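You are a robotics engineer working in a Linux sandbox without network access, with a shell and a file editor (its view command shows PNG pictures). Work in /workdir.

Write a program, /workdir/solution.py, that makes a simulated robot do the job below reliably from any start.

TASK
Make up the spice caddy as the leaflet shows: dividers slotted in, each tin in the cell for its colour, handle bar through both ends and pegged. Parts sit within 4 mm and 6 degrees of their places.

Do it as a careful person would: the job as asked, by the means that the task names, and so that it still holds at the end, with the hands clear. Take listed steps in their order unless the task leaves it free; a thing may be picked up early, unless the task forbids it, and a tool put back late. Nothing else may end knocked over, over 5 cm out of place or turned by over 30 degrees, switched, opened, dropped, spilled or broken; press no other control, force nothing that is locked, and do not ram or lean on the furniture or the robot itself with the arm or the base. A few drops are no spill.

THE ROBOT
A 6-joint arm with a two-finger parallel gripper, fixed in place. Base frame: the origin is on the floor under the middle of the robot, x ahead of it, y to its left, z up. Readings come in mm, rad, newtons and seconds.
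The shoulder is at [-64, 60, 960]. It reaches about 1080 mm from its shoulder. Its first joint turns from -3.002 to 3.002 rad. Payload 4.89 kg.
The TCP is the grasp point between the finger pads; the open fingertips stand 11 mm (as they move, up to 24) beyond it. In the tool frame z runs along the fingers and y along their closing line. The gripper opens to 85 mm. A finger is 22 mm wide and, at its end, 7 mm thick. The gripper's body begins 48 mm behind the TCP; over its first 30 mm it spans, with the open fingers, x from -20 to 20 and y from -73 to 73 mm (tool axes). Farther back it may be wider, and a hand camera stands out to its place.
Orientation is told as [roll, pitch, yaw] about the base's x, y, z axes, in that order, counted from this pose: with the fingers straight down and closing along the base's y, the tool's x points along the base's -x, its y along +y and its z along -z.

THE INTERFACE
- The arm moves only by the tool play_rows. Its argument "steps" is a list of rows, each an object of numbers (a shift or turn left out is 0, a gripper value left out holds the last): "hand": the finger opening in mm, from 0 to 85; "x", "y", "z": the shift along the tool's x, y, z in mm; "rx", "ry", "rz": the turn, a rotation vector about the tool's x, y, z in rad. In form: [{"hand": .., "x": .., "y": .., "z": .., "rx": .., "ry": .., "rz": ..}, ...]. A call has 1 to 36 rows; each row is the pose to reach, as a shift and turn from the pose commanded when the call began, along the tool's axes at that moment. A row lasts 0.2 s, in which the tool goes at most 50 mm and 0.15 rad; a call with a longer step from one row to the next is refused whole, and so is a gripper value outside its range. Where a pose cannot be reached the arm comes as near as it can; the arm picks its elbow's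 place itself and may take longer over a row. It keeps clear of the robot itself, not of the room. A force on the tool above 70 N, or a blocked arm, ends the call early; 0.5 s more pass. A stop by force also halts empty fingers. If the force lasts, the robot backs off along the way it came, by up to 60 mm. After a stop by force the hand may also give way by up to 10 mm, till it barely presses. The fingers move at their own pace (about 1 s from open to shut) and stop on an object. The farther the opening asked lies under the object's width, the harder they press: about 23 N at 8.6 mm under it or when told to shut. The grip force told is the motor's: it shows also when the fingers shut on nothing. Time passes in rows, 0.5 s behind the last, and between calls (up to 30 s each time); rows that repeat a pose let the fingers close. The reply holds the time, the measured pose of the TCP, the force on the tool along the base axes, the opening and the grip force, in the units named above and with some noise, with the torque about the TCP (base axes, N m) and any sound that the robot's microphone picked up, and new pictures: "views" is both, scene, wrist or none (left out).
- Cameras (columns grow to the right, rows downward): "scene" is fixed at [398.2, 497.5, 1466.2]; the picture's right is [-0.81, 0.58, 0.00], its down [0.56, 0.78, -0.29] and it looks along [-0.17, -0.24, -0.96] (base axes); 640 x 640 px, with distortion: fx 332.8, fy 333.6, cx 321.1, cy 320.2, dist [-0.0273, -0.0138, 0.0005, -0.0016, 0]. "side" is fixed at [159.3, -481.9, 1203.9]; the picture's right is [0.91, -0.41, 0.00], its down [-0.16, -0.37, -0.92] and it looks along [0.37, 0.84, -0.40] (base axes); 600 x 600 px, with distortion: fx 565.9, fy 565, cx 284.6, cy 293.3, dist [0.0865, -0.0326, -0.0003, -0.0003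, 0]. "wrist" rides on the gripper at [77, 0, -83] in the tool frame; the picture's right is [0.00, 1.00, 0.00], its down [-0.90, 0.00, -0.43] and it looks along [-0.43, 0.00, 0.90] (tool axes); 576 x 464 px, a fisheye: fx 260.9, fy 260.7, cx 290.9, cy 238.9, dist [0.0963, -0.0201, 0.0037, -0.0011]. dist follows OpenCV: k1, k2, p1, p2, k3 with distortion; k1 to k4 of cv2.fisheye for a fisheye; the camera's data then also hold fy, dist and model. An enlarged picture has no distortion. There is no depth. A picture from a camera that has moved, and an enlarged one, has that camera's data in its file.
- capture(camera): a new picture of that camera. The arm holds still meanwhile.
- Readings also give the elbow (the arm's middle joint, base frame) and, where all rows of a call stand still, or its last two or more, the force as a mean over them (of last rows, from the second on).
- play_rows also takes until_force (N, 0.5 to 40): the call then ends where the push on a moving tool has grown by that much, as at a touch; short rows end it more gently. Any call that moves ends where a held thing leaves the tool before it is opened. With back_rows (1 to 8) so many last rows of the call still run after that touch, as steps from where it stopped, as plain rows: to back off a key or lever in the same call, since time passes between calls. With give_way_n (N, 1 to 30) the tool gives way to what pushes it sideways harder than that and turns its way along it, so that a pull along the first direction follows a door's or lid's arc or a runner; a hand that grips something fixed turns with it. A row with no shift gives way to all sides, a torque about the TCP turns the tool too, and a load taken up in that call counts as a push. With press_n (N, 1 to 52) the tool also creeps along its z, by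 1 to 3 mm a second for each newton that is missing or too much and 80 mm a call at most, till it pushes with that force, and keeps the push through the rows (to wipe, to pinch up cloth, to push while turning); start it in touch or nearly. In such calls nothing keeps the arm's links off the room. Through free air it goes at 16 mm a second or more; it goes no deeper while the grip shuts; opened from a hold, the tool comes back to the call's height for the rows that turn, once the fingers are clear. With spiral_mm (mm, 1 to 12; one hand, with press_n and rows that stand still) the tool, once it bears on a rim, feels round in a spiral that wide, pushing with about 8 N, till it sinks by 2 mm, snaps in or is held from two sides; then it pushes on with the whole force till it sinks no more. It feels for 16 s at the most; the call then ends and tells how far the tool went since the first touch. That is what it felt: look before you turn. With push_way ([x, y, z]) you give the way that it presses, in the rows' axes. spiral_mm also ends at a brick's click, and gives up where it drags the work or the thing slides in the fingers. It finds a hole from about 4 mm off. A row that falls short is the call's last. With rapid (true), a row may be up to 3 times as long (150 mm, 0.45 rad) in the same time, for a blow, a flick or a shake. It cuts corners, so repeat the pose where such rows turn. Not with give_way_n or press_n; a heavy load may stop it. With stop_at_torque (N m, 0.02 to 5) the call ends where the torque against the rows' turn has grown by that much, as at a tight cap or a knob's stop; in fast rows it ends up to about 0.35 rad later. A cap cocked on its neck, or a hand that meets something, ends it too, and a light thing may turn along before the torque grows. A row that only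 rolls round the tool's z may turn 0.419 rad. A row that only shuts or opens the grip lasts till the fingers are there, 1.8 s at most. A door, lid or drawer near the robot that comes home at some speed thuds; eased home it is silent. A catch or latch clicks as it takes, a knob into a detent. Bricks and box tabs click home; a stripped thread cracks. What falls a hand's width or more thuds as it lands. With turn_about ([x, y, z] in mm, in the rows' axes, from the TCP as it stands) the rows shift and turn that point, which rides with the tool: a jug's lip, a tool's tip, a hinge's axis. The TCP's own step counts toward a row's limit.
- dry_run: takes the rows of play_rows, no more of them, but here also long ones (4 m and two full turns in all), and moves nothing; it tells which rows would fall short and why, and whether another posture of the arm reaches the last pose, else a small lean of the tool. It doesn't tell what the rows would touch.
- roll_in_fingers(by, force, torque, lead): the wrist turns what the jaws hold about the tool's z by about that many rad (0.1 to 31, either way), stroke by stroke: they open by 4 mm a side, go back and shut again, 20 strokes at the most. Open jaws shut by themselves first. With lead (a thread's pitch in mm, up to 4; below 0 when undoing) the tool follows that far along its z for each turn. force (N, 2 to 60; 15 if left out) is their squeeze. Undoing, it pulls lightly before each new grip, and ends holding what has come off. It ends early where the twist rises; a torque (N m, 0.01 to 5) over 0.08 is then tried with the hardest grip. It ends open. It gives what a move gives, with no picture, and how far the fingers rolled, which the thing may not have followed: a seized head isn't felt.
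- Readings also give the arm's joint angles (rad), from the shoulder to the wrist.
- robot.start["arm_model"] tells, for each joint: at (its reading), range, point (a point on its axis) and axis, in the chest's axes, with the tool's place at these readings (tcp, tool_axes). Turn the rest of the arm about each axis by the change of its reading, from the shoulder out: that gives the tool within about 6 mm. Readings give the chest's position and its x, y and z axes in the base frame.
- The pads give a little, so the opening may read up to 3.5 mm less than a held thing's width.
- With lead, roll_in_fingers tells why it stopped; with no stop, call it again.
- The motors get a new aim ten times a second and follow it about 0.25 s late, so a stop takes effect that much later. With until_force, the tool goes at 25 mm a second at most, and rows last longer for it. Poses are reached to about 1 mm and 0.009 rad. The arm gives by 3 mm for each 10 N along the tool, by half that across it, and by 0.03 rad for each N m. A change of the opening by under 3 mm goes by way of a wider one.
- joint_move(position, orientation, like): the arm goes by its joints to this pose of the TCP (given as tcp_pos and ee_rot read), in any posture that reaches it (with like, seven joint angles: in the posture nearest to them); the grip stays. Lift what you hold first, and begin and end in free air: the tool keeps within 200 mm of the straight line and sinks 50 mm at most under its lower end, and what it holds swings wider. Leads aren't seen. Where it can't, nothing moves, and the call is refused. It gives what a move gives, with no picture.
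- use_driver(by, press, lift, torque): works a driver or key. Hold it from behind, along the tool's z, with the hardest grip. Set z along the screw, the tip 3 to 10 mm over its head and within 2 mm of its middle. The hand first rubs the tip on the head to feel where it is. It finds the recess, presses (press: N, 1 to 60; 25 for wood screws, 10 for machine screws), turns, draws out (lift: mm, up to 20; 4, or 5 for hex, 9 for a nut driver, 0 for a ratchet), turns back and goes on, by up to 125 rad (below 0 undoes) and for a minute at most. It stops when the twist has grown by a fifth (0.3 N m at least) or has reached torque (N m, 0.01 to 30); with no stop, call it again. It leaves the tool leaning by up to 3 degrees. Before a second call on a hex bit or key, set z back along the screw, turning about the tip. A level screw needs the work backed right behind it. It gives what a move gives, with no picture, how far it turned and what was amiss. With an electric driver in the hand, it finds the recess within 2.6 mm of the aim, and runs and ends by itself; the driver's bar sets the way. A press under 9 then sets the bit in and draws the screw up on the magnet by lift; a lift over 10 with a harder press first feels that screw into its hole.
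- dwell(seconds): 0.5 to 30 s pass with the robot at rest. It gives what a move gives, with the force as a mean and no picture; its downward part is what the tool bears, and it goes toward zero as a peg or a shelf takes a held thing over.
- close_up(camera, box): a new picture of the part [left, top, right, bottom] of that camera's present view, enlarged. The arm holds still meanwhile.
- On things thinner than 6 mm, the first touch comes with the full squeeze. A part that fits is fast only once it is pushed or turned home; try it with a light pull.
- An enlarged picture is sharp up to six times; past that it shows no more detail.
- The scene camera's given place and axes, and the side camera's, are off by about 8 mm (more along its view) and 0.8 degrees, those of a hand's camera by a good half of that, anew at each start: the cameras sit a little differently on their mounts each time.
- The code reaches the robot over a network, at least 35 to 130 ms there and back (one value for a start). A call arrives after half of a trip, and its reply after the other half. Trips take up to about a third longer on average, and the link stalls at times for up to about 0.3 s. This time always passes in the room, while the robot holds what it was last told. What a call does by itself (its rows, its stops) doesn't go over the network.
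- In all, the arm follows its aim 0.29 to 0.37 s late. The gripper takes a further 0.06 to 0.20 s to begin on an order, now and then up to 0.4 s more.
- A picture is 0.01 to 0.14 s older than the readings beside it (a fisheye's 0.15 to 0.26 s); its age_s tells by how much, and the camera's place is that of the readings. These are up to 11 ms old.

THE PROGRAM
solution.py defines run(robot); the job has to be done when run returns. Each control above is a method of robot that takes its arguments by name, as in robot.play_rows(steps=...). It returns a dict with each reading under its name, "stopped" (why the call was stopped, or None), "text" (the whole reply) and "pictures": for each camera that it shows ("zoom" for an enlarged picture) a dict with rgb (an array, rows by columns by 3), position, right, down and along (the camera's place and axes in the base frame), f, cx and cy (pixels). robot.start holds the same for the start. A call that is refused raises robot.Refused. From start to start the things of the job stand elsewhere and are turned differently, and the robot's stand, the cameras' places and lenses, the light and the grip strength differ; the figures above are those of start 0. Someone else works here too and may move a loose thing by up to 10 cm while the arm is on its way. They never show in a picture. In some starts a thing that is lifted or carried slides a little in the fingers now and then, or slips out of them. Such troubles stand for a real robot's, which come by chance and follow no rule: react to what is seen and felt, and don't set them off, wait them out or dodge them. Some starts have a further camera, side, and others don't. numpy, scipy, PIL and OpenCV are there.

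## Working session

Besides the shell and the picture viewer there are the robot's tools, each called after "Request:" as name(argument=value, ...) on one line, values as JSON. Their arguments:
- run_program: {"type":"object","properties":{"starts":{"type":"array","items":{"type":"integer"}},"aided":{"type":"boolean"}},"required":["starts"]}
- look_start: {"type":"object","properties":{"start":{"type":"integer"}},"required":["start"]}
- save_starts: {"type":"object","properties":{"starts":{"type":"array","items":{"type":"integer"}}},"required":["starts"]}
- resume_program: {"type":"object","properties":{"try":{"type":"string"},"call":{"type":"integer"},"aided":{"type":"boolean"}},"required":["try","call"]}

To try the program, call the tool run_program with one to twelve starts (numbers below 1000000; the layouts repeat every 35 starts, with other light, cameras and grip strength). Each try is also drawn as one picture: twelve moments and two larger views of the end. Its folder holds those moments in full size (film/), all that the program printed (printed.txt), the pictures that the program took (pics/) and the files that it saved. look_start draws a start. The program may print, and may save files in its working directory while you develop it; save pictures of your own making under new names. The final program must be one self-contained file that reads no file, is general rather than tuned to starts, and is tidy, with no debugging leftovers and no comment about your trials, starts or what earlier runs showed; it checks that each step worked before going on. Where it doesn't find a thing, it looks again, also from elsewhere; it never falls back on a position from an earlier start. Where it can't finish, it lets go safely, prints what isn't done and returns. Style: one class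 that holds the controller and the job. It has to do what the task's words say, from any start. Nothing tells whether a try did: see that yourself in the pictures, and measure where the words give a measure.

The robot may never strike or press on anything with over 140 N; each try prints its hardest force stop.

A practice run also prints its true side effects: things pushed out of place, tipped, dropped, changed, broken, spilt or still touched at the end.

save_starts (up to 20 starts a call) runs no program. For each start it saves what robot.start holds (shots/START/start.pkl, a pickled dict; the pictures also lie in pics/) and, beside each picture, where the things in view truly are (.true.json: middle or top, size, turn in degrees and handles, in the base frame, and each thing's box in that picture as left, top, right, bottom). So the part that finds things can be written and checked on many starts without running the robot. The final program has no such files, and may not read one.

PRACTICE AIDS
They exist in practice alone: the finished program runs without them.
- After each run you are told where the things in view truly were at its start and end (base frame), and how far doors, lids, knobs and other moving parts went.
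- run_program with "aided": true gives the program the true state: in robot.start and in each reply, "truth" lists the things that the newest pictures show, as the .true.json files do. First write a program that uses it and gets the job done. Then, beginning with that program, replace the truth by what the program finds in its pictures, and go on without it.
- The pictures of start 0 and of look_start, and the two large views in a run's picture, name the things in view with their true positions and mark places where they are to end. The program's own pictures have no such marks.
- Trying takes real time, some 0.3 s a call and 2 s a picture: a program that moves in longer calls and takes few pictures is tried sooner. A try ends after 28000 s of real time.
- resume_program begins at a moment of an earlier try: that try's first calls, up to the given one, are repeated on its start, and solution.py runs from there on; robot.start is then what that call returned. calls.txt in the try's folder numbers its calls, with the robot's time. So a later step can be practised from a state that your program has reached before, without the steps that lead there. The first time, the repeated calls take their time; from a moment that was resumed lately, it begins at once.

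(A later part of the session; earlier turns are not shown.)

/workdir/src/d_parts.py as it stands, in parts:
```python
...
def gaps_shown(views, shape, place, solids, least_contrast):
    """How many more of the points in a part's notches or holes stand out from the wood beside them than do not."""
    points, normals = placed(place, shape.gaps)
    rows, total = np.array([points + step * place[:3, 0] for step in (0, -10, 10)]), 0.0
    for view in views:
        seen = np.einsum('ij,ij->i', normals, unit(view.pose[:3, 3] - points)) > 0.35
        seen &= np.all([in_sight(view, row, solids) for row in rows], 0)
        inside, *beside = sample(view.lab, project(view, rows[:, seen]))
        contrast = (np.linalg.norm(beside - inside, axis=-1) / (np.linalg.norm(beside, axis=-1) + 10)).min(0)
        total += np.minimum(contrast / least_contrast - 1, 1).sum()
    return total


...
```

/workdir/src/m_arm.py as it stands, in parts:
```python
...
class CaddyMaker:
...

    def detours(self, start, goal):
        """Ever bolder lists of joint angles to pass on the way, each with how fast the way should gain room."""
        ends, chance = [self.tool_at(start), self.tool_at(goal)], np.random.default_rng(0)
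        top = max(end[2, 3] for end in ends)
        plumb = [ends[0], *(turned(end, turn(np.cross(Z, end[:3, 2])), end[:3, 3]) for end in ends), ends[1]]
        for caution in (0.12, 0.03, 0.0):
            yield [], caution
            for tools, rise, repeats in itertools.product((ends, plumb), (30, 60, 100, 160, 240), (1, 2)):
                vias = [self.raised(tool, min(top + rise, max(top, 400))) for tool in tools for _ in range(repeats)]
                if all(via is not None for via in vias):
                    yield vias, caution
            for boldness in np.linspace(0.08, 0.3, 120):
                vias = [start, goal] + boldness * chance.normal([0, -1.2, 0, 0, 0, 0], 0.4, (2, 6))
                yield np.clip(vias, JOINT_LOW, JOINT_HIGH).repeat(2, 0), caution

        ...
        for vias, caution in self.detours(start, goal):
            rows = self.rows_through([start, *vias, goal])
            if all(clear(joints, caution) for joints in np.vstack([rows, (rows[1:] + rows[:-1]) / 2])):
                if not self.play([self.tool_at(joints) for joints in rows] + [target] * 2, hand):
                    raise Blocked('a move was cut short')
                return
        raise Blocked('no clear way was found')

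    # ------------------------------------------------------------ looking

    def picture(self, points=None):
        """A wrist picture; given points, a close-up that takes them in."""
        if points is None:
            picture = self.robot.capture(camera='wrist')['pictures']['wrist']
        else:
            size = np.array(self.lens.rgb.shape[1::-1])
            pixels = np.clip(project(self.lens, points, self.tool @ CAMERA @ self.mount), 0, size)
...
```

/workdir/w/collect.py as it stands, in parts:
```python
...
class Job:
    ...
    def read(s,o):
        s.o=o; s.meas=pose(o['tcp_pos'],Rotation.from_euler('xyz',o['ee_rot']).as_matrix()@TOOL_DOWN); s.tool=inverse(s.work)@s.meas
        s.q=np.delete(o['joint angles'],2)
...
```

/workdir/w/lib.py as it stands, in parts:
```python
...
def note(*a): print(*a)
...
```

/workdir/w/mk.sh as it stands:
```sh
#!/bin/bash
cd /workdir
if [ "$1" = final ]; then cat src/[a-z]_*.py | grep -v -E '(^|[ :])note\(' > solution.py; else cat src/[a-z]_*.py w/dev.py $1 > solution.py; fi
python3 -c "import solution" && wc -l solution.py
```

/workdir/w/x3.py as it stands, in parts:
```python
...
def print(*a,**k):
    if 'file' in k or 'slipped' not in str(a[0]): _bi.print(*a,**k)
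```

```bash
cd /workdir; sed -n 1280,1640p solution.py
```

```text
            view = self.picture()
            work, _, fit = calibrate([view], find_mat(view), (12, 8, 5, 3))
            if fit > 0.4:
                self.work, self.caddy = work, pose()
                self.bench = bench_solids() + moved([block(*PEDESTAL), block(*MAST)], inverse(work))
                return view
        raise Trouble('the caddy was not found')

    # ------------------------------------------------------------ keeping track of things

    def take_stock(self, views, area, least_fit, askew=None):
        """Gives the parts whose places are unknown those that the pictures show. The kind `askew` may lie anyhow."""
        for kind in ('tin', 'bar', 'long divider', 'short divider', 'peg'):
            wanted = [part for part in self.parts if part.kind == kind and part.pose is None]
            if not wanted:
                continue
            shape, colours, solids = SHAPES[kind], {part.colour for part in wanted}, self.obstacles()
            hunches = [hunch(guesses(views, shape, resting, area), lean=0.03) for resting in shape.rests]
            if kind == askew:
                hunches.append(hunch([self.seat_of(part) for part in wanted], lean=0.03, overlap=9))
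                hunches += [hunch(guesses(views, shape, resting, area)) for resting in shape.falls]
                hunches.append(hunch(free_guesses(views, shape, colours, area, solids, solids[len(self.bench):])))
                over_caddy = np.clip(area, (-90, -90, -190, -190), (90, 90, 190, 190))
                if min(over_caddy[1::2] - over_caddy[::2]) > 40:    # the caddy's own edges pass for poorly fitting wood
                    hunches.append(hunch(free_guesses(views, shape, colours, over_caddy, solids, [], 30),
                                         least_fit=0.62 if kind in ('tin', 'peg') else 0.78))
            seen = [sighting for sighting in sightings(views, shape, colours, hunches, solids, 10 + len(wanted))
                    if sighting.fit > least_fit]
            costs = [[10 * colour_error(sighting.rgb, part.colour) ** 2 - 2 * sighting.fit
                      + (gap(sighting.pose, part.seat)[0] / 3000) ** 2 for sighting in seen] for part in wanted]
            for row, column in zip(*linear_sum_assignment(costs)):
                wanted[row].pose = face_up(seen[column].pose) if kind == 'bar' else seen[column].pose
                settle_side(wanted[row], views, solids)

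    def get_bearings(self):
        """Finds the caddy, calibrates the wrist camera and finds the parts."""
        overview = self.find_caddy()
        views = [view for spot in SURVEY for view in self.look_round(spot)]
        self.work, self.mount, fit = calibrate([overview, *views], self.work, (14, 10, 7, 5, 3, 2, 1.5, 1, 1))
        if fit < 0.5:
            raise Trouble('the wrist camera could not be calibrated')
        self.bench += find_leaflet([overview, *views])
        mat = plane_grid(np.add(MAT, (10, -10, 10, -10)), 25, 0.0).reshape(-1, 3)
        grey = colour_seen(views, np.hstack([mat, np.tile(Z, (len(mat), 1))]), pose(), self.obstacles())
        self.cast[:] = grey / grey.mean()
        self.take_stock(views, np.array([-290, 300, -560, 560]), 0.55)

    def review(self, views, parts):
        """Checks the caddy and some parts against pictures; parts that are not borne out count as lost."""
        self.track_caddy(views)
        for part in parts:
            if part.done and part.kind == 'peg':
                part.pose = self.seat_of(part)
            points, solids = apply(part.pose, part.shape.skin), self.obstacles(part)
            seen = [view for view in views if in_sight(view, points, solids).mean() > (0.15 if part.done else 0.6)]
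            if len(seen) > 1 and not self.measure(part, seen, FREELY):
                self.lose(part, 'it has moved')

    def search(self, part):
        """Looks for a part round where it was last, and then ever farther from there."""
        first = [] if part.last is None else [part.last[:2]]
        spots = sorted(SURVEY + OUTSKIRTS, key=lambda spot: sum(np.linalg.norm(spot - place) for place in first))
        visits = []
        for spot in first + spots:
            visits.append((self.look_round(spot), np.repeat(spot, 2) + np.array([-170, 170, -170, 170])))
            self.review(visits[-1][0], filter(self.loose, self.parts))
            self.take_stock(*visits[-1], 0.68, part.kind)
            if part.pose is not None:
                return
        for visit in visits:
            self.take_stock(*visit, 0.55, part.kind)
            if part.pose is not None:
                return
        raise Impasse('it was not found')

    def lose(self, part, why):
        part.last, part.pose, part.done = part.pose[:3, 3], None, False
        return Trouble(why)

    def track_caddy(self, views, starts=()):
        """Follows the caddy, which stands loose on the mat, and all that is in it."""
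        tops = [apply(part.seat, edge) for part in self.parts if part.done and part.kind == 'short divider'
                for edge in frame_edges(-SHORT[0] / 2, SHORT[0] / 2, -2.5, 2.5, 18)]
        outline = np.vstack([CADDY_OUTLINE, along_edges(tops, 4)])
        solids = self.obstacles() + (moved(self.held.shape.bodies, self.tool @ self.in_hand) if self.held else [])
        if sum(in_sight(view, apply(self.caddy, outline[:, :3]), solids).sum() for view in views) < 80:
            return

        def fitted(start, reaches, drift):
            blinds = solids if start is self.caddy else moved(CADDY, start)
            return fit_shape(views, lambda eye: outline, shifted(start, -start[2, 3] * Z), reaches + (2.5, 1.5, 1),
                             [drift, drift, 0.4, 0, 0, drift / 250], blinds)

        place, fit = fitted(self.caddy, (), 0.3 if len(views) > 1 or 'divider' in self.held.kind else 0)
        for start, reaches in itertools.product((self.caddy, *starts), ((4,), (8, 6, 4), (20, 14, 10, 6, 4))):
            other, other_fit = fitted(start, reaches, reaches[0] / 2)
            if other_fit > fit + 0.08:
                place, fit = other, other_fit
        self.caddy_lost = fit < 0.45
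        if not self.caddy_lost:
            for part in self.parts:
                if part.done:
                    part.pose = place @ inverse(self.caddy) @ part.pose
            self.caddy = place

    def search_caddy(self):
        """Finds the caddy again after it has been shifted."""
        views = self.look_round(self.caddy[:2, 3])
        rims = CADDY_OUTLINE[(CADDY_OUTLINE[:, 2] == RIM_Z) & (CADDY_OUTLINE[:, 5] == 0)]
        matches = [(score.max(), pose(grid.reshape(-1, 3)[score.argmax()], turn(Z, yaw)))
                   for yaw, grid, score in match_edges(views, rims, (-280, 280, -400, 400), 3, np.arange(-25, 26) / 40)]
        self.track_caddy(views, [place for _, place in sorted(matches, key=lambda match: -match[0])[:3]])
        if self.caddy_lost:
            raise Trouble('the caddy was not found again')

    def close_up(self, part):
        """A close-up of a part and a little of what is round it."""
        return self.picture(apply(part.pose, part.shape.skin + 12 * np.sign(part.shape.skin)))

    def measure(self, part, views, spread, *alternatives):
        """Corrects a part's pose from pictures; tells whether they show it near there, or near an alternative."""
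        reaches, solids = part.shape.detail * np.array([2, 1.4, 1, 0.6, 0.4, 0.3]), self.obstacles(part)
        fits = [(*fit_shape(views, part.shape.outline, start, reaches[first:], spread, solids), start is part.pose)
                for start in (part.pose, *alternatives) for first in (0, 3)]
        place, fit, _ = max(fits, key=lambda result: result[1] + 0.06 * result[2])
        if len(views) > 1:
            place, fit = eased_home(views, part.shape, (place, fit), spread, solids)
        if fit > 0.45:
            part.pose = place
            if len(views) > 1:
                settle_side(part, views, solids)
        return fit > 0.45

    def find_holes(self, bar):
        """Sees which faces of the bar have the peg holes, and rolls its pose to match."""
        views = [self.look(apply(bar.pose, side * PEG_HOLE * X), 70) for side in (1, -1)]
        others = [bar.pose @ pose(x * X, turn(X, roll)) for x in (-5, 0, 5) for roll in (0, np.pi / 2)]
        if not self.measure(bar, views, LEVEL, *others):
            raise self.lose(bar, 'it is no longer where it was')
        top = face_up(bar.pose)
        holes_up = gaps_shown(views, bar.shape, top, self.obstacles(bar), 0.15) >= 0
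        bar.pose = top if holes_up else top @ pose(rotation=turn(X, np.pi / 2))

    def check_hold(self):
        """Sees how the held part sits in the fingers, where it may have slid or turned."""
        part = self.held
        part.pose = self.tool @ self.in_hand
        view = self.close_up(part)
        tool, solids = self.tool, self.obstacles()

        def fitted(start, reaches, play):
            place, _ = fit_shape([view], part.shape.outline, start, reaches + (1.5, 1, 0.7),
                                 [play, 0.5, play, 0.002, play / 80, 0.004], solids, tool @ pose(12 * Z))
            return place, closeness(view, part.shape.outline, place, solids)

        least, margin = (6, 0.2) if 'divider' in part.kind else (2, 0.05)
        place, score = fitted(tool @ self.in_hand, (), 0.3)
        slid = max((fitted(tool @ pose(slide * self.sag) @ self.in_hand, (), 0.3) for slide in range(least, 21, 2)),
                   key=lambda result: result[1])
        if slid[1] > score + margin:
            place, score = slid
        loose = max((fitted(place, (3, 2), 2), fitted(place, (10, 7, 5, 3, 2), 5)), key=lambda result: result[1])
        if loose[1] > score + max(margin, 0.1):
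            place, score = loose
        if score > 0.35:
            self.in_hand = inverse(tool) @ place
        return view

    # ------------------------------------------------------------ where parts can go

    def seat_of(self, part):
        """Where a part belongs; a peg goes by the bar's hole."""
        seat = self.caddy @ part.seat
        if part.kind != 'peg' or self.bar.pose is None:
            return seat
        holes = apply(self.bar.pose, [(-PEG_HOLE, 0, 0), (PEG_HOLE, 0, 0)])
        return pose([*min(holes, key=lambda hole: np.linalg.norm(hole - seat[:3, 3]))[:2], seat[2, 3]], seat[:3, :3])

    def ways_in(self, part):
        """The goals that bring a part into its seat, or the bar through the first hole."""
        seat = self.seat_of(part)
        if part.kind == 'short divider':    # one end dips into its slot first and finds the slot's back
            stages = ((0, 80, 0.12), (-2, 53, 0.12), (-2, 39.4, 0.12), (1, 39, 0.12),
                      (1.3, 30, 0), (0, 26, 0), (0, 0, 0))
            return [goal([seat @ pose((side * x, 0, rise - 18), turn(Y, side * dip)) @ pose(18 * Z)
                          for x, rise, dip in stages], 22, [1.2 * Y]) for side in (1, -1)]
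        if part.kind == 'long divider':     # it comes down aslant, clear of the end boards
            return [goal([seat @ pose(rise * Z, turn(Z, side * yaw))
                          for yaw, rise in ((0.35, 110), (0.35, 45), (0, 45), (0, 0))], 13, [1.2 * X, 1.2 * Y])
                    for side in (1, -1)]
        if part.kind == 'bar':
            return [goal([seat @ pose(side * back * X) for back in (385, 358, 153)], 25, [3 * Z, 2 * Y])
                    for side in (1, -1)]
        if part.kind == 'tin':
            return [goal(from_above(seat, (110, 90, 45, 0)), 22, [3 * X, 3 * Y])]
        return into_hole(seat, 0)

    def vacant(self, part, place):
        return clearance(apply(place, part.shape.skin), self.obstacles(part)[len(self.bench):]) > 10

    def open_places(self, part, rotation, height, swings):
        """Poses for a part to rest in on a few open spots of the mat, swung by given angles from facing the robot."""
        solids = [body for body in self.obstacles(part) if body.high[2] > 5]
        spots, chosen = [], []
        for spot in plane_grid(np.add(MAT, (40, -39, 40, -39)), 20, 0.0).reshape(-1, 3):
            joints = self.solve(pose(spot + 90 * Z, TOOL_DOWN))
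            if joints is not None and 0.9 < joints[2] < 2.4 and clearance(spot[None] + 6 * Z, solids, 50) > 40:
                spots.append((clearance(spot[None] + 80 * Z, solids, 90) - np.linalg.norm(spot) / 20, spot))
        for _, spot in sorted(spots, key=lambda option: -option[0]):
            if all(np.linalg.norm(spot - other) > 90 for other in chosen):
                chosen.append(spot)
        places = [pose(spot + height * Z, turn(Z, swing + np.arctan2(*self.homeward(spot)[1::-1])) @ rotation)
                  for spot in chosen[:4] for swing in swings]
        return [place for place in places if clearance(apply(place, part.shape.skin), solids) > 12]

    def stopovers(self, part):
        """The goals where a part can be put down for a new grip, those nearest to being done first."""
        if part.kind == 'tin':
            lying = self.open_places(part, LYING, 21.7, (0, 0.6, -0.6, 1.2, -1.2, 1.8, -1.8))
            return ([goal(from_above(place), 18, rank=1) for place in self.open_places(part, np.eye(3), 40, [0])]
                    + [goal(from_above(place), 18, rank=2) for place in lying])
        if part.kind == 'peg':
            holders = [pose((*holder, HOLDER_TOP + 8)) for holder in PEG_HOLDERS]
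            return ([stop for holder in holders if self.vacant(part, holder) for stop in into_hole(holder, 1)]
                    + [goal(from_above(place), 18, rank=2) for place in self.open_places(part, LYING, 7, (0, 1, -1))])
        if part.kind == 'bar':              # set down on an edge across the end boards, it topples onto its next face
            ridge = shifted(self.seat_of(part), 29.8 * Z)
            places = [pose(spot, turn(Z, np.pi / 2)) for spot in ((*BAR_STAND, 18), (MAT[0] - 45, 0, TABLE_Z + 8))]
            edgewise = [ridge @ pose((0, -4.3 * side, 2.7), turn(X, 0.45 * side)) for side in (1, -1)]
            return ([goal(from_above(place), 18, rank=1) for place in places if self.vacant(part, place)]
                    + [goal(from_above(place), 18, rank=2, rest=ridge, slack=30) for place in edgewise])
        stands, length = [pose((*LONG_STAND, 18), turn(Z, np.pi / 2))], LONG[0]
        if part.kind == 'short divider':
            stands, length = [pose((*stand, 18)) for stand in SHORT_STANDS], SHORT[0]
        sidesteps = [1.6 * Y, 3.2 * Y, 4.8 * Y]
        goals = [goal(from_above(stand), 7, sidesteps, 1) for stand in stands]
        goals += [goal(from_above(clip @ pose(length / 2 * Z, turn(Y, side * np.pi / 2))), 7, sidesteps, 2)
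                  for clip in CLIPS for side in (1, -1)]
        goals += [goal(from_above(place), 18, rank=3) for side in (1, -1)
                  for place in self.open_places(part, turn(X, side * np.pi / 2), 2.5, (0, 0.8, -0.8, np.pi / 2))]
        return [stop for stop in goals if self.vacant(part, stop.rest)]

    # ------------------------------------------------------------ choosing grasps

    def effort(self, stages, solids, limit):
        """How awkward a series of tool poses, each with its opening, is; infinite where it exceeds the limit."""
        total = 0.0
        for tool, opening in stages:
            joints = self.solve(tool) if tool[2, 2] < -0.25 else None
            if joints is None:
                return np.inf
            posture = 10 * max(0, 0.5 - joints[2]) + 0.05 * joints[5] ** 2 + 2 * (1 + tool[2, 2])
            room = self.room(joints, solids, opening) if posture < limit else 0
            total = max(total, posture + max(0, 10 - room) ** 2 / 8)
            if room < 1.5 or total >= limit:
                return np.inf
        return total

    def best_pick(self, part, way, solids, limit):
        """The least awkward grasp that holds a part in a given way."""
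        best = Record(cost=limit, tool=None)
        for angle, (play, extra) in itertools.product(part.shape.turns, ((16, 0), (8, 2.5))):
            tool, opening = part.pose @ pose(rotation=turn(Z, angle)) @ way.tool, min(85, way.width + play)
            stages = [(tool, way.width), *((tool @ pose(-back * Z), opening) for back in (0, 25, HOVER)),
                      (shifted(tool, 40 * Z), way.width)]
            extra += 5 * sum(np.linalg.norm((miss - tool)[:3, 3]) < 20 and abs(miss[:3, 1] @ tool[:3, 1]) > 0.99
                             for miss in self.misses)
            cost = extra + self.effort(stages, solids, best.cost - extra)
            if cost < best.cost:
                best = Record(cost=cost, tool=tool, opening=opening, width=way.width, angle=angle, way=way)
        return best

    def best_put(self, part, way, target, solids, limit):
        """The least awkward of a part's turns in which to bring it, held in a given way, along a goal's route."""
        best = Record(cost=limit, route=None)
        for angle in part.shape.turns:
            route = [place @ pose(rotation=turn(Z, angle)) for place in target.route]
            tools = [place @ way.tool for place in route[::-1]]
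            stages = [(tools[0] @ pose(-back * Z), min(85, way.width + target.slack)) for back in (0, 25, HOVER)]
            carried = ((tool, way.width) for a, b in zip(tools, tools[1:]) for tool in line(a, b, 25, 0.2))
            cost = self.effort(itertools.chain(stages, carried), solids, best.cost)
            if cost < best.cost:
                best = Record(cost=cost, route=route, rest=target.rest @ pose(rotation=turn(Z, angle)))
        return best

    def plan(self, part, goals, limit=AWKWARD):
        """The next move on the best way to a part's seat, or None. A way costs as much as its worst move, and a
        little more for each stopover."""
        solids, picks, best = self.obstacles(part), {}, None
        for target in goals:
            if best and target.rank and limit < (8 if part.kind == 'tin' else 22) + 5 * best.goal.rank:
                break
            toll = 3 * (target.rank > 0) + gap(target.route[-1], target.rest)[0] / 2
            for way in sorted(part.shape.holds if target.rank < 2 else part.shape.side_holds, key=lambda way: way.cost):
                grip_cost = way.cost / 2 if target.rank else way.cost
                allowed = limit - toll - grip_cost
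                if allowed <= 0 or (target.cost or 0) >= limit - toll:
                    break
                if id(way) not in picks:
                    picks[id(way)] = self.best_pick(part, way, solids, limit - way.cost / 2)
                pick = picks[id(way)]
                put = pick.cost < allowed and self.best_put(part, way, target, solids, allowed - pick.cost)
                if not put or put.route is None:
                    continue
                if target.cost is None:
                    with supposing(part, target.rest):
                        onward = self.plan(part, [other for other in goals if other.rank < target.rank])
                    target.cost = onward.cost if onward else np.inf
                cost = max(grip_cost + pick.cost + put.cost, target.cost) + toll
                if cost < limit:
                    best, limit = Record(cost=cost, pick=pick, goal=Record(**{**vars(target), **vars(put)})), cost - 0.1
        return best

    def plan_for(self, part):
        """Plans for a part, which trades places with an identical one if that is easier to take."""
        best = self.plan(part, self.ways_in(part) + self.stopovers(part))
        for twin in filter(self.loose, self.parts):
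            if (twin.kind, twin.colour) == (part.kind, part.colour) and twin is not part:
                part.pose, twin.pose = twin.pose, part.pose
                easier = self.plan(part, self.ways_in(part), best.cost - 1 if best else AWKWARD)
                if not easier:
                    part.pose, twin.pose = twin.pose, part.pose
                best = easier or best
        return best

    def plan_drag(self, part):
        """Where to set the shut fingers on a lying part and how to draw it to where it has more room, or None."""
        solids, skin = self.obstacles(part), apply(part.pose, part.shape.skin)
        walls, bottom = [body for body in solids if body.high[2] > 5], skin[:, 2].min()
        top = next(point for point in part.pose[:3, 3] + np.outer(np.arange(0, 200, 0.5), Z)
                   if clearance(point[None], part_solids(part)) + part.shape.bodies[0].margin > 0)
        touches = []
        for yaw, axis, lean in itertools.product(around(12), (X, Y), (0, 0.35, -0.35, 0.7, -0.7, 1, -1)):
            rotation = turn(Z, yaw) @ turn(axis, lean) @ TOOL_DOWN
            tool = pose(top, rotation) @ pose(np.sign(rotation[2].round(3)) * [11, 7, fingertip(0)])
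            stages = [(tool @ pose(-back * Z), 0) for back in (0, 25, HOVER)]
            touches.append((self.effort(stages, solids, AWKWARD), tool))
        touches, options = sorted(touches, key=lambda touch: touch[0])[:6], []
        for way, length in itertools.product(map(heading, around(16)), (30, 60)):
            rooms = [clearance(skin + step * way, walls, 60) for step in np.arange(0, length + 1, 5)]
            if (min(rooms) > min(rooms[0], 3) - 0.5 and within(TABLE, top + length * way, 40)
                    and ground(skin + length * way).max() < bottom + 5):
                for _, tool in touches:
                    path = line(tool, shifted(tool, length * way), 15)
                    stages = [(step, 0) for step in (tool, *path, path[-1] @ pose(-HOVER * Z))]
                    cost = self.effort(stages, solids, AWKWARD)
                    gain = rooms[-1] + length * (way @ self.homeward(top)) * (top[0] > 0) / 3
                    gain += 15 * abs(way @ part.pose[:3, 2])    # crosswise, a round part rolls from under the tips
                    if np.isfinite(cost):
                        options.append(Record(cost=cost - gain / 3, tool=tool, shift=length * way))
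        options.sort(key=lambda option: option.cost)
        for shift in list(dict.fromkeys(tuple(option.shift) for option in options))[:8]:
            with supposing(part, shifted(part.pose, shift)):
                if self.plan(part, self.ways_in(part) + self.stopovers(part)):
                    return next(option for option in options if tuple(option.shift) == shift)
        return options[0] if options else None

    # ------------------------------------------------------------ handling parts

    def let_go(self, opening):
        """Opens the fingers and draws the hand back along itself."""
```

```bash
cd /workdir; python3 - <<'E'
import re
def sub(f,a,b,n=1):
    s=open(f).read(); assert s.count(a)==n,(f,a,s.count(a)); open(f,'w').write(s.replace(a,b))
sub('src/d_parts.py',"inside, *beside = sample","opening, *beside = sample")
sub('src/d_parts.py',"norm(beside - inside, axis","norm(beside - opening, axis")
s=open('src/m_arm.py').read()
a=s.index('    def detours('); b=s.index('    # ------------------------------------------------------------ looking')
body=s[a:b]; new=re.sub(r'\bgoal\b','finish',body); open('src/m_arm.py','w').write(s[:a]+new+s[b:])
E
w/mk.sh final; awk 'length>120{print FILENAME": "FNR}' solution.py
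python3 - <<'E'
import ast,collections,re
src=open('/workdir/solution.py').read(); t=ast.parse(src)
top={n.name for n in t.body if isinstance(n,(ast.FunctionDef,ast.ClassDef))}
for f in ast.walk(t):
    if isinstance(f,ast.FunctionDef):
        loc={n.id for n in ast.walk(f) if isinstance(n,ast.Name) and isinstance(n.ctx,ast.Store)}|{a.arg for a in f.args.args}
        if loc&top: print(f.name,loc&top)
words=collections.Counter(re.findall(r'[A-Za-z_]\w*',src))
defs={n.name for n in ast.walk(t) if isinstance(n,(ast.FunctionDef,ast.ClassDef))}|{n.id for n in ast.walk(t) if isinstance(n,ast.Name) and isinstance(n.ctx,ast.Store)}
print('once:',[d for d in defs if words[d]==1])
print([w for w in ('open(','truth','note(','pickle','_tb','sleep') if w in src])
E
grep -n "finish" solution.py | head -20; md5sum solution.py
```

```text
1919 solution.py
goal {'rest'}
once: ['__init__']
[]
1183:    def detours(self, start, finish):
1185:        ends, chance = [self.tool_at(start), self.tool_at(finish)], np.random.default_rng(0)
1195:                vias = [start, finish] + boldness * chance.normal([0, -1.2, 0, 0, 0, 0], 0.4, (2, 6))
1200:        start, finish = self.joints, self.solve(target)
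1201:        if finish is None:
1205:        ends = [(self.tool_at(joints), self.room(joints, solids, opening, load)) for joints in (start, finish)]
1212:        for vias, caution in self.detours(start, finish):
1213:            rows = self.rows_through([start, *vias, finish])
1897:                raise Impasse(f'the step with the {kind} could not be finished')
1b47bd13ddc21271b90c803b66904c9b  solution.py
```

Request:
run_program(starts=[210,211,212,213,214,215,216,217])

```text
start 210: the program ran to its end; ended at 2240 s after 752 calls; force stops 0; side effects: none; picture: runs/045_start210/film.png
truly, at the start (base frame, mm): short divider middle [430.0, 602.0, 768.0], turned 0.0 degrees; short divider middle [430.0, 648.0, 768.0], turned 0.0 degrees; short divider middle [430.0, 158.0, 768.0], turned 0.0 degrees; short divider middle [430.0, 112.0, 768.0], turned 0.0 degrees; long divider middle [440.0, 380.0, 768.0], turned -90.0 degrees; black spice tin middle [622.0, 768.0, 780.0], turned 169.0 degrees; green spice tin middle [386.0, -46.0, 761.0], turned 6.0 degrees; pink spice tin middle [647.0, 583.0, 790.0], turned 30.0 degrees; white spice tin middle [670.0, -7.0, 780.0], turned 172.0 degrees; blue spice tin middle [639.0, 150.0, 790.0], turned -97.0 degrees; red spice tin middle [455.0, -11.0, 780.0], turned 133.0 degrees; yellow spice tin middle [741.0, 682.0, 780.0], turned -48.0 degrees; purple spice tin middle [715.0, 97.0, 780.0], turned 94.0 degrees; orange spice tin middle [334.0, 722.0, 780.0], turned -105.0 degrees; teal spice tin middle [673.0, 433.0, 790.0], turned -88.0 degrees; handle bar middle [340.0, 369.0, 748.0], turned 87.0 degrees
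truly, at the end (base frame, mm): short divider middle [560.0, 465.0, 786.0], turned 0.0 degrees; short divider middle [559.0, 523.0, 786.0], turned -180.0 degrees; short divider middle [560.0, 407.0, 786.0], turned 0.0 degrees; short divider middle [560.0, 349.0, 786.0], turned 0.0 degrees; long divider middle [560.0, 436.0, 786.0], turned -90.0 degrees; black spice tin middle [590.0, 550.0, 808.0], turned -155.0 degrees; green spice tin middle [591.0, 493.0, 808.0], turned -160.0 degrees; pink spice tin middle [590.0, 435.0, 808.0], turned 66.0 degrees; white spice tin middle [591.0, 377.0, 808.0], turned -128.0 degrees; blue spice tin middle [591.0, 320.0, 808.0], turned -19.0 degrees; red spice tin middle [529.0, 550.0, 808.0], turned -143.0 degrees; yellow spice tin middle [531.0, 492.0, 808.0], turned -36.0 degrees; purple spice tin middle [532.0, 436.0, 808.0], turned -120.0 degrees; orange spice tin middle [532.0, 378.0, 808.0], turned -123.0 degrees; teal spice tin middle [531.0, 319.0, 808.0], turned -172.0 degrees; handle bar middle [561.0, 436.0, 889.0], turned -90.0 degrees
purple tin: it slipped out of the fingers
handle bar: it did not go in
black tin: it is jammed
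black tin: it slipped out of the fingers
black tin: it is no longer where it was
black tin: the fingers met something on their way to it
black tin: the fingers met something on their way to it
black tin: the fingers met something on their way to it
black tin: the fingers met something on their way to it
black tin: the fingers met something on their way to it
black tin: the fingers met something on their way to it
black tin: the fingers met something on their way to it
black tin: the fingers met something on their way to it
black tin: the fingers met something on their way to it
black tin: the fingers met something on their way to it
black tin: the fingers met something on their way to it
black tin: the fingers met something on their way to it
Stopped: the step with the bar could not be finished
Not in place: black tin, right peg, left peg

start 211: the program ran to its end; ended at 1040 s after 496 calls; force stops 0; side effects: none; picture: runs/045_start211/film.png
truly, at the start (base frame, mm): short divider middle [630.0, 552.0, 768.0], turned 0.0 degrees; short divider middle [630.0, 598.0, 768.0], turned 0.0 degrees; short divider middle [630.0, 108.0, 768.0], turned 0.0 degrees; short divider middle [630.0, 62.0, 768.0], turned 0.0 degrees; long divider middle [640.0, 330.0, 768.0], turned -90.0 degrees; black spice tin middle [506.0, 391.0, 780.0], turned -4.0 degrees; green spice tin middle [720.0, -72.0, 780.0], turned 92.0 degrees; pink spice tin middle [920.0, 616.0, 780.0], turned -118.0 degrees; white spice tin middle [512.0, 230.0, 780.0], turned -37.0 degrees; blue spice tin middle [844.0, 0.0, 790.0], turned 32.0 degrees; red spice tin middle [528.0, -45.0, 780.0], turned 18.0 degrees; yellow spice tin middle [837.0, 718.0, 780.0], turned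 122.0 degrees; purple spice tin middle [656.0, -13.0, 790.0], turned 169.0 degrees; orange spice tin middle [578.0, 506.0, 790.0], turned -4.0 degrees; teal spice tin middle [772.0, 605.0, 790.0], turned 144.0 degrees; handle bar middle [521.0, 634.0, 748.0], turned 90.0 degrees
truly, at the end (base frame, mm): short divider middle [760.0, 359.0, 786.0], turned 0.0 degrees; short divider middle [760.0, 417.0, 786.0], turned 0.0 degrees; short divider middle [760.0, 301.0, 786.0], turned 0.0 degrees; short divider middle [760.0, 243.0, 786.0], turned 0.0 degrees; long divider middle [760.0, 330.0, 786.0], turned -90.0 degrees; black spice tin middle [790.0, 446.0, 808.0], turned -106.0 degrees; green spice tin middle [790.0, 388.0, 808.0], turned 157.0 degrees; pink spice tin middle [790.0, 331.0, 808.0], turned -130.0 degrees; white spice tin middle [790.0, 272.0, 808.0], turned -1.0 degrees; blue spice tin middle [790.0, 215.0, 808.0], turned 122.0 degrees; red spice tin middle [729.0, 446.0, 808.0], turned 96.0 degrees; yellow spice tin middle [730.0, 388.0, 808.0], turned -112.0 degrees; purple spice tin middle [730.0, 331.0, 808.0], turned -131.0 degrees; orange spice tin middle [730.0, 272.0, 808.0], turned 9.0 degrees; teal spice tin middle [730.0, 214.0, 808.0], turned 42.0 degrees; handle bar middle [759.0, 331.0, 889.0], turned 90.0 degrees
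pink tin: it slipped out of the fingers
red tin: it slipped out of the fingers
The caddy is made up.

start 212: the program ran to its end; ended at 1126 s after 512 calls; force stops 0; side effects: none; picture: runs/045_start212/film.png
truly, at the start (base frame, mm): short divider middle [530.0, 552.0, 768.0], turned 0.0 degrees; short divider middle [530.0, 598.0, 768.0], turned 0.0 degrees; short divider middle [530.0, 108.0, 768.0], turned 0.0 degrees; short divider middle [530.0, 62.0, 768.0], turned 0.0 degrees; long divider middle [540.0, 330.0, 768.0], turned -90.0 degrees; black spice tin middle [615.0, 662.0, 790.0], turned -107.0 degrees; green spice tin middle [824.0, 9.0, 780.0], turned -150.0 degrees; pink spice tin middle [753.0, 679.0, 790.0], turned 88.0 degrees; white spice tin middle [726.0, -53.0, 780.0], turned 140.0 degrees; blue spice tin middle [840.0, 51.0, 761.0], turned 71.0 degrees; red spice tin middle [578.0, -23.0, 790.0], turned 11.0 degrees; yellow spice tin middle [407.0, 489.0, 780.0], turned -55.0 degrees; purple spice tin middle [644.0, -74.0, 780.0], turned 17.0 degrees; orange spice tin middle [482.0, 739.0, 780.0], turned -165.0 degrees; teal spice tin middle [835.0, 583.0, 780.0], turned -16.0 degrees; handle bar middle [488.0, 330.0, 768.0], turned -90.0 degrees
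truly, at the end (base frame, mm): short divider middle [660.0, 359.0, 786.0], turned 0.0 degrees; short divider middle [660.0, 417.0, 786.0], turned 0.0 degrees; short divider middle [660.0, 301.0, 786.0], turned 0.0 degrees; short divider middle [661.0, 243.0, 786.0], turned -180.0 degrees; long divider middle [660.0, 330.0, 786.0], turned -90.0 degrees; black spice tin middle [690.0, 446.0, 808.0], turned -57.0 degrees; green spice tin middle [690.0, 387.0, 808.0], turned -90.0 degrees; pink spice tin middle [690.0, 330.0, 808.0], turned 100.0 degrees; white spice tin middle [690.0, 273.0, 808.0], turned -154.0 degrees; blue spice tin middle [691.0, 214.0, 808.0], turned 44.0 degrees; red spice tin middle [630.0, 446.0, 808.0], turned -86.0 degrees; yellow spice tin middle [629.0, 387.0, 808.0], turned -145.0 degrees; purple spice tin middle [631.0, 331.0, 808.0], turned -11.0 degrees; orange spice tin middle [631.0, 272.0, 808.0], turned -170.0 degrees; teal spice tin middle [631.0, 215.0, 808.0], turned -113.0 degrees; handle bar middle [661.0, 332.0, 889.0], turned 90.0 degrees
red tin: it slipped out of the fingers
red tin: it slipped out of the fingers
purple tin: it is no longer where it was
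The caddy is made up.

start 213: the program ran to its end; ended at 1062 s after 497 calls; force stops 0; side effects: none; picture: runs/045_start213/film.png
truly, at the start (base frame, mm): short divider middle [530.0, 652.0, 768.0], turned 0.0 degrees; short divider middle [530.0, 698.0, 768.0], turned 0.0 degrees; short divider middle [530.0, 208.0, 768.0], turned 0.0 degrees; short divider middle [530.0, 162.0, 768.0], turned 0.0 degrees; long divider middle [540.0, 430.0, 768.0], turned -90.0 degrees; black spice tin middle [772.0, 739.0, 790.0], turned 69.0 degrees; green spice tin middle [639.0, 101.0, 790.0], turned 2.0 degrees; pink spice tin middle [691.0, 835.0, 780.0], turned 69.0 degrees; white spice tin middle [557.0, 103.0, 790.0], turned -18.0 degrees; blue spice tin middle [770.0, 1.0, 761.0], turned -176.0 degrees; red spice tin middle [693.0, 163.0, 790.0], turned -168.0 degrees; yellow spice tin middle [686.0, 641.0, 790.0], turned 102.0 degrees; purple spice tin middle [576.0, 35.0, 780.0], turned 162.0 degrees; orange spice tin middle [437.0, 752.0, 780.0], turned 119.0 degrees; teal spice tin middle [615.0, 823.0, 780.0], turned -159.0 degrees; handle bar middle [488.0, 430.0, 768.0], turned -90.0 degrees
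truly, at the end (base frame, mm): short divider middle [660.0, 402.0, 786.0], turned 0.0 degrees; short divider middle [660.0, 459.0, 786.0], turned 0.0 degrees; short divider middle [660.0, 343.0, 786.0], turned 0.0 degrees; short divider middle [660.0, 517.0, 786.0], turned 0.0 degrees; long divider middle [661.0, 431.0, 786.0], turned -90.0 degrees; black spice tin middle [690.0, 547.0, 808.0], turned 105.0 degrees; green spice tin middle [690.0, 488.0, 808.0], turned 39.0 degrees; pink spice tin middle [690.0, 431.0, 808.0], turned 98.0 degrees; white spice tin middle [690.0, 373.0, 808.0], turned 42.0 degrees; blue spice tin middle [690.0, 314.0, 808.0], turned -158.0 degrees; red spice tin middle [630.0, 546.0, 808.0], turned -108.0 degrees; yellow spice tin middle [630.0, 489.0, 808.0], turned 48.0 degrees; purple spice tin middle [630.0, 430.0, 808.0], turned -137.0 degrees; orange spice tin middle [630.0, 372.0, 808.0], turned 110.0 degrees; teal spice tin middle [629.0, 314.0, 808.0], turned 89.0 degrees; handle bar middle [659.0, 432.0, 889.0], turned 90.0 degrees
green tin: it slipped out of the fingers
pink tin: it slipped out of the fingers
purple tin: the fingers did not close on it as planned
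The caddy is made up.

start 214: the program ran to its end; ended at 1146 s after 542 calls; force stops 0; side effects: none; picture: runs/045_start214/film.png
truly, at the start (base frame, mm): short divider middle [580.0, 552.0, 768.0], turned 0.0 degrees; short divider middle [580.0, 598.0, 768.0], turned 0.0 degrees; short divider middle [580.0, 108.0, 768.0], turned 0.0 degrees; short divider middle [580.0, 62.0, 768.0], turned 0.0 degrees; long divider middle [590.0, 330.0, 768.0], turned -90.0 degrees; black spice tin middle [451.0, 476.0, 761.0], turned 87.0 degrees; green spice tin middle [727.0, 75.0, 790.0], turned 127.0 degrees; pink spice tin middle [718.0, 556.0, 790.0], turned 128.0 degrees; white spice tin middle [713.0, -83.0, 780.0], turned -20.0 degrees; blue spice tin middle [801.0, -105.0, 761.0], turned -176.0 degrees; red spice tin middle [821.0, 198.0, 790.0], turned -68.0 degrees; yellow spice tin middle [865.0, 691.0, 780.0], turned 75.0 degrees; purple spice tin middle [641.0, -102.0, 762.0], turned 5.0 degrees; orange spice tin middle [462.0, 645.0, 780.0], turned -32.0 degrees; teal spice tin middle [763.0, 766.0, 761.0], turned -1.0 degrees; handle bar middle [484.0, 160.0, 748.0], turned 87.0 degrees
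truly, at the end (base frame, mm): short divider middle [711.0, 358.0, 786.0], turned 0.0 degrees; short divider middle [710.0, 417.0, 786.0], turned 1.0 degrees; short divider middle [711.0, 301.0, 786.0], turned 0.0 degrees; short divider middle [712.0, 242.0, 786.0], turned 0.0 degrees; long divider middle [711.0, 330.0, 786.0], turned -89.0 degrees; black spice tin middle [739.0, 445.0, 808.0], turned 23.0 degrees; green spice tin middle [740.0, 387.0, 808.0], turned -173.0 degrees; pink spice tin middle [741.0, 330.0, 808.0], turned 134.0 degrees; white spice tin middle [742.0, 272.0, 808.0], turned 46.0 degrees; blue spice tin middle [742.0, 212.0, 808.0], turned -156.0 degrees; red spice tin middle [680.0, 445.0, 808.0], turned 2.0 degrees; yellow spice tin middle [679.0, 387.0, 808.0], turned -14.0 degrees; purple spice tin middle [681.0, 329.0, 808.0], turned 84.0 degrees; orange spice tin middle [682.0, 272.0, 808.0], turned -31.0 degrees; teal spice tin middle [682.0, 213.0, 808.0], turned -100.0 degrees; handle bar middle [711.0, 330.0, 889.0], turned 90.0 degrees
handle bar: it slipped out of the fingers
handle bar: it slipped out of the fingers
The caddy is made up.

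start 215: the program ran to its end; ended at 1751 s after 671 calls; force stops 0; side effects: none; picture: runs/045_start215/film.png
truly, at the start (base frame, mm): short divider middle [630.0, -48.0, 768.0], turned 0.0 degrees; short divider middle [630.0, -2.0, 768.0], turned 0.0 degrees; short divider middle [630.0, -492.0, 768.0], turned 0.0 degrees; short divider middle [630.0, -538.0, 768.0], turned 0.0 degrees; long divider middle [640.0, -270.0, 768.0], turned -90.0 degrees; black spice tin middle [760.0, -44.0, 790.0], turned -82.0 degrees; green spice tin middle [949.0, -574.0, 761.0], turned 87.0 degrees; pink spice tin middle [924.0, 61.0, 780.0], turned -177.0 degrees; white spice tin middle [530.0, -343.0, 780.0], turned 107.0 degrees; blue spice tin middle [840.0, -686.0, 762.0], turned -176.0 degrees; red spice tin middle [647.0, -677.0, 780.0], turned 164.0 degrees; yellow spice tin middle [529.0, 55.0, 780.0], turned 24.0 degrees; purple spice tin middle [773.0, -494.0, 790.0], turned 99.0 degrees; orange spice tin middle [633.0, 162.0, 762.0], turned -178.0 degrees; teal spice tin middle [797.0, 48.0, 790.0], turned 129.0 degrees; handle bar middle [588.0, -270.0, 768.0], turned -90.0 degrees
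truly, at the end (base frame, mm): short divider middle [760.0, -241.0, 786.0], turned 0.0 degrees; short divider middle [761.0, -183.0, 786.0], turned -180.0 degrees; short divider middle [760.0, -299.0, 786.0], turned 0.0 degrees; short divider middle [760.0, -357.0, 786.0], turned 0.0 degrees; long divider middle [761.0, -270.0, 786.0], turned -90.0 degrees; black spice tin middle [791.0, -154.0, 808.0], turned -112.0 degrees; green spice tin middle [791.0, -212.0, 808.0], turned -73.0 degrees; pink spice tin middle [790.0, -269.0, 808.0], turned 159.0 degrees; white spice tin middle [791.0, -328.0, 808.0], turned 107.0 degrees; blue spice tin middle [790.0, -386.0, 808.0], turned -79.0 degrees; red spice tin middle [731.0, -154.0, 808.0], turned -77.0 degrees; yellow spice tin middle [730.0, -212.0, 808.0], turned -12.0 degrees; purple spice tin middle [730.0, -271.0, 808.0], turned -171.0 degrees; orange spice tin middle [731.0, -328.0, 808.0], turned 133.0 degrees; teal spice tin middle [731.0, -385.0, 808.0], turned 75.0 degrees; handle bar middle [761.0, -269.0, 889.0], turned 90.0 degrees
green tin: it had to be drawn clear
green tin: it had to be drawn clear
green tin: it had to be drawn clear
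green tin: it had to be drawn clear
green tin: it had to be drawn clear
green tin: it had to be drawn clear
green tin: it had to be drawn clear
green tin: it had to be drawn clear
green tin: it had to be drawn clear
green tin: it had to be drawn clear
green tin: it had to be drawn clear
green tin: it had to be drawn clear
The caddy is made up.

start 216: the program ran to its end; ended at 1061 s after 490 calls; force stops 0; side effects: none; picture: runs/045_start216/film.png
truly, at the start (base frame, mm): short divider middle [480.0, 602.0, 768.0], turned 0.0 degrees; short divider middle [480.0, 648.0, 768.0], turned 0.0 degrees; short divider middle [480.0, 158.0, 768.0], turned 0.0 degrees; short divider middle [480.0, 112.0, 768.0], turned 0.0 degrees; long divider middle [490.0, 380.0, 768.0], turned -90.0 degrees; black spice tin middle [368.0, 413.0, 780.0], turned 56.0 degrees; green spice tin middle [771.0, 60.0, 780.0], turned -70.0 degrees; pink spice tin middle [815.0, 642.0, 761.0], turned -88.0 degrees; white spice tin middle [692.0, 59.0, 790.0], turned -159.0 degrees; blue spice tin middle [685.0, 178.0, 790.0], turned 20.0 degrees; red spice tin middle [378.0, 233.0, 780.0], turned -55.0 degrees; yellow spice tin middle [605.0, 794.0, 780.0], turned -53.0 degrees; purple spice tin middle [554.0, -26.0, 780.0], turned -50.0 degrees; orange spice tin middle [416.0, 806.0, 762.0], turned 5.0 degrees; teal spice tin middle [618.0, 644.0, 790.0], turned 39.0 degrees; handle bar middle [438.0, 380.0, 768.0], turned -90.0 degrees
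truly, at the end (base frame, mm): short divider middle [610.0, 409.0, 786.0], turned 0.0 degrees; short divider middle [610.0, 467.0, 786.0], turned 0.0 degrees; short divider middle [609.0, 351.0, 786.0], turned 0.0 degrees; short divider middle [610.0, 293.0, 786.0], turned 0.0 degrees; long divider middle [610.0, 379.0, 786.0], turned -90.0 degrees; black spice tin middle [639.0, 496.0, 808.0], turned 110.0 degrees; green spice tin middle [640.0, 438.0, 808.0], turned -15.0 degrees; pink spice tin middle [639.0, 381.0, 808.0], turned 43.0 degrees; white spice tin middle [640.0, 322.0, 808.0], turned -105.0 degrees; blue spice tin middle [640.0, 265.0, 808.0], turned 164.0 degrees; red spice tin middle [580.0, 496.0, 808.0], turned -13.0 degrees; yellow spice tin middle [580.0, 438.0, 808.0], turned -53.0 degrees; purple spice tin middle [579.0, 380.0, 808.0], turned 15.0 degrees; orange spice tin middle [580.0, 322.0, 808.0], turned -128.0 degrees; teal spice tin middle [579.0, 264.0, 808.0], turned -59.0 degrees; handle bar middle [609.0, 380.0, 889.0], turned 90.0 degrees
orange tin: it slipped out of the fingers
The caddy is made up.

start 217: the program ran to its end; ended at 857 s after 422 calls; force stops 0; side effects: none; picture: runs/045_start217/film.png
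truly, at the start (base frame, mm): short divider middle [430.0, 652.0, 768.0], turned 0.0 degrees; short divider middle [430.0, 698.0, 768.0], turned 0.0 degrees; short divider middle [430.0, 208.0, 768.0], turned 0.0 degrees; short divider middle [430.0, 162.0, 768.0], turned 0.0 degrees; long divider middle [440.0, 430.0, 768.0], turned -90.0 degrees; black spice tin middle [405.0, 824.0, 780.0], turned -18.0 degrees; green spice tin middle [578.0, 165.0, 790.0], turned 126.0 degrees; pink spice tin middle [320.0, 554.0, 780.0], turned 100.0 degrees; white spice tin middle [315.0, 166.0, 780.0], turned 118.0 degrees; blue spice tin middle [665.0, 227.0, 790.0], turned 19.0 degrees; red spice tin middle [683.0, 129.0, 790.0], turned 157.0 degrees; yellow spice tin middle [486.0, 831.0, 780.0], turned 21.0 degrees; purple spice tin middle [446.0, 26.0, 780.0], turned 122.0 degrees; orange spice tin middle [332.0, 483.0, 780.0], turned -6.0 degrees; teal spice tin middle [625.0, 718.0, 790.0], turned 99.0 degrees; handle bar middle [388.0, 430.0, 768.0], turned -90.0 degrees
truly, at the end (base frame, mm): short divider middle [560.0, 342.0, 786.0], turned 0.0 degrees; short divider middle [560.0, 517.0, 786.0], turned 0.0 degrees; short divider middle [560.0, 400.0, 786.0], turned 0.0 degrees; short divider middle [560.0, 459.0, 786.0], turned 0.0 degrees; long divider middle [560.0, 430.0, 786.0], turned -90.0 degrees; black spice tin middle [590.0, 545.0, 808.0], turned -1.0 degrees; green spice tin middle [589.0, 487.0, 808.0], turned 174.0 degrees; pink spice tin middle [590.0, 431.0, 808.0], turned 100.0 degrees; white spice tin middle [591.0, 373.0, 808.0], turned 160.0 degrees; blue spice tin middle [589.0, 314.0, 808.0], turned 90.0 degrees; red spice tin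 middle [530.0, 546.0, 808.0], turned -143.0 degrees; yellow spice tin middle [530.0, 488.0, 808.0], turned -86.0 degrees; purple spice tin middle [531.0, 430.0, 808.0], turned -154.0 degrees; orange spice tin middle [531.0, 373.0, 808.0], turned -6.0 degrees; teal spice tin middle [530.0, 313.0, 808.0], turned -4.0 degrees; handle bar middle [561.0, 429.0, 889.0], turned 90.0 degrees
The caddy is made up.
```

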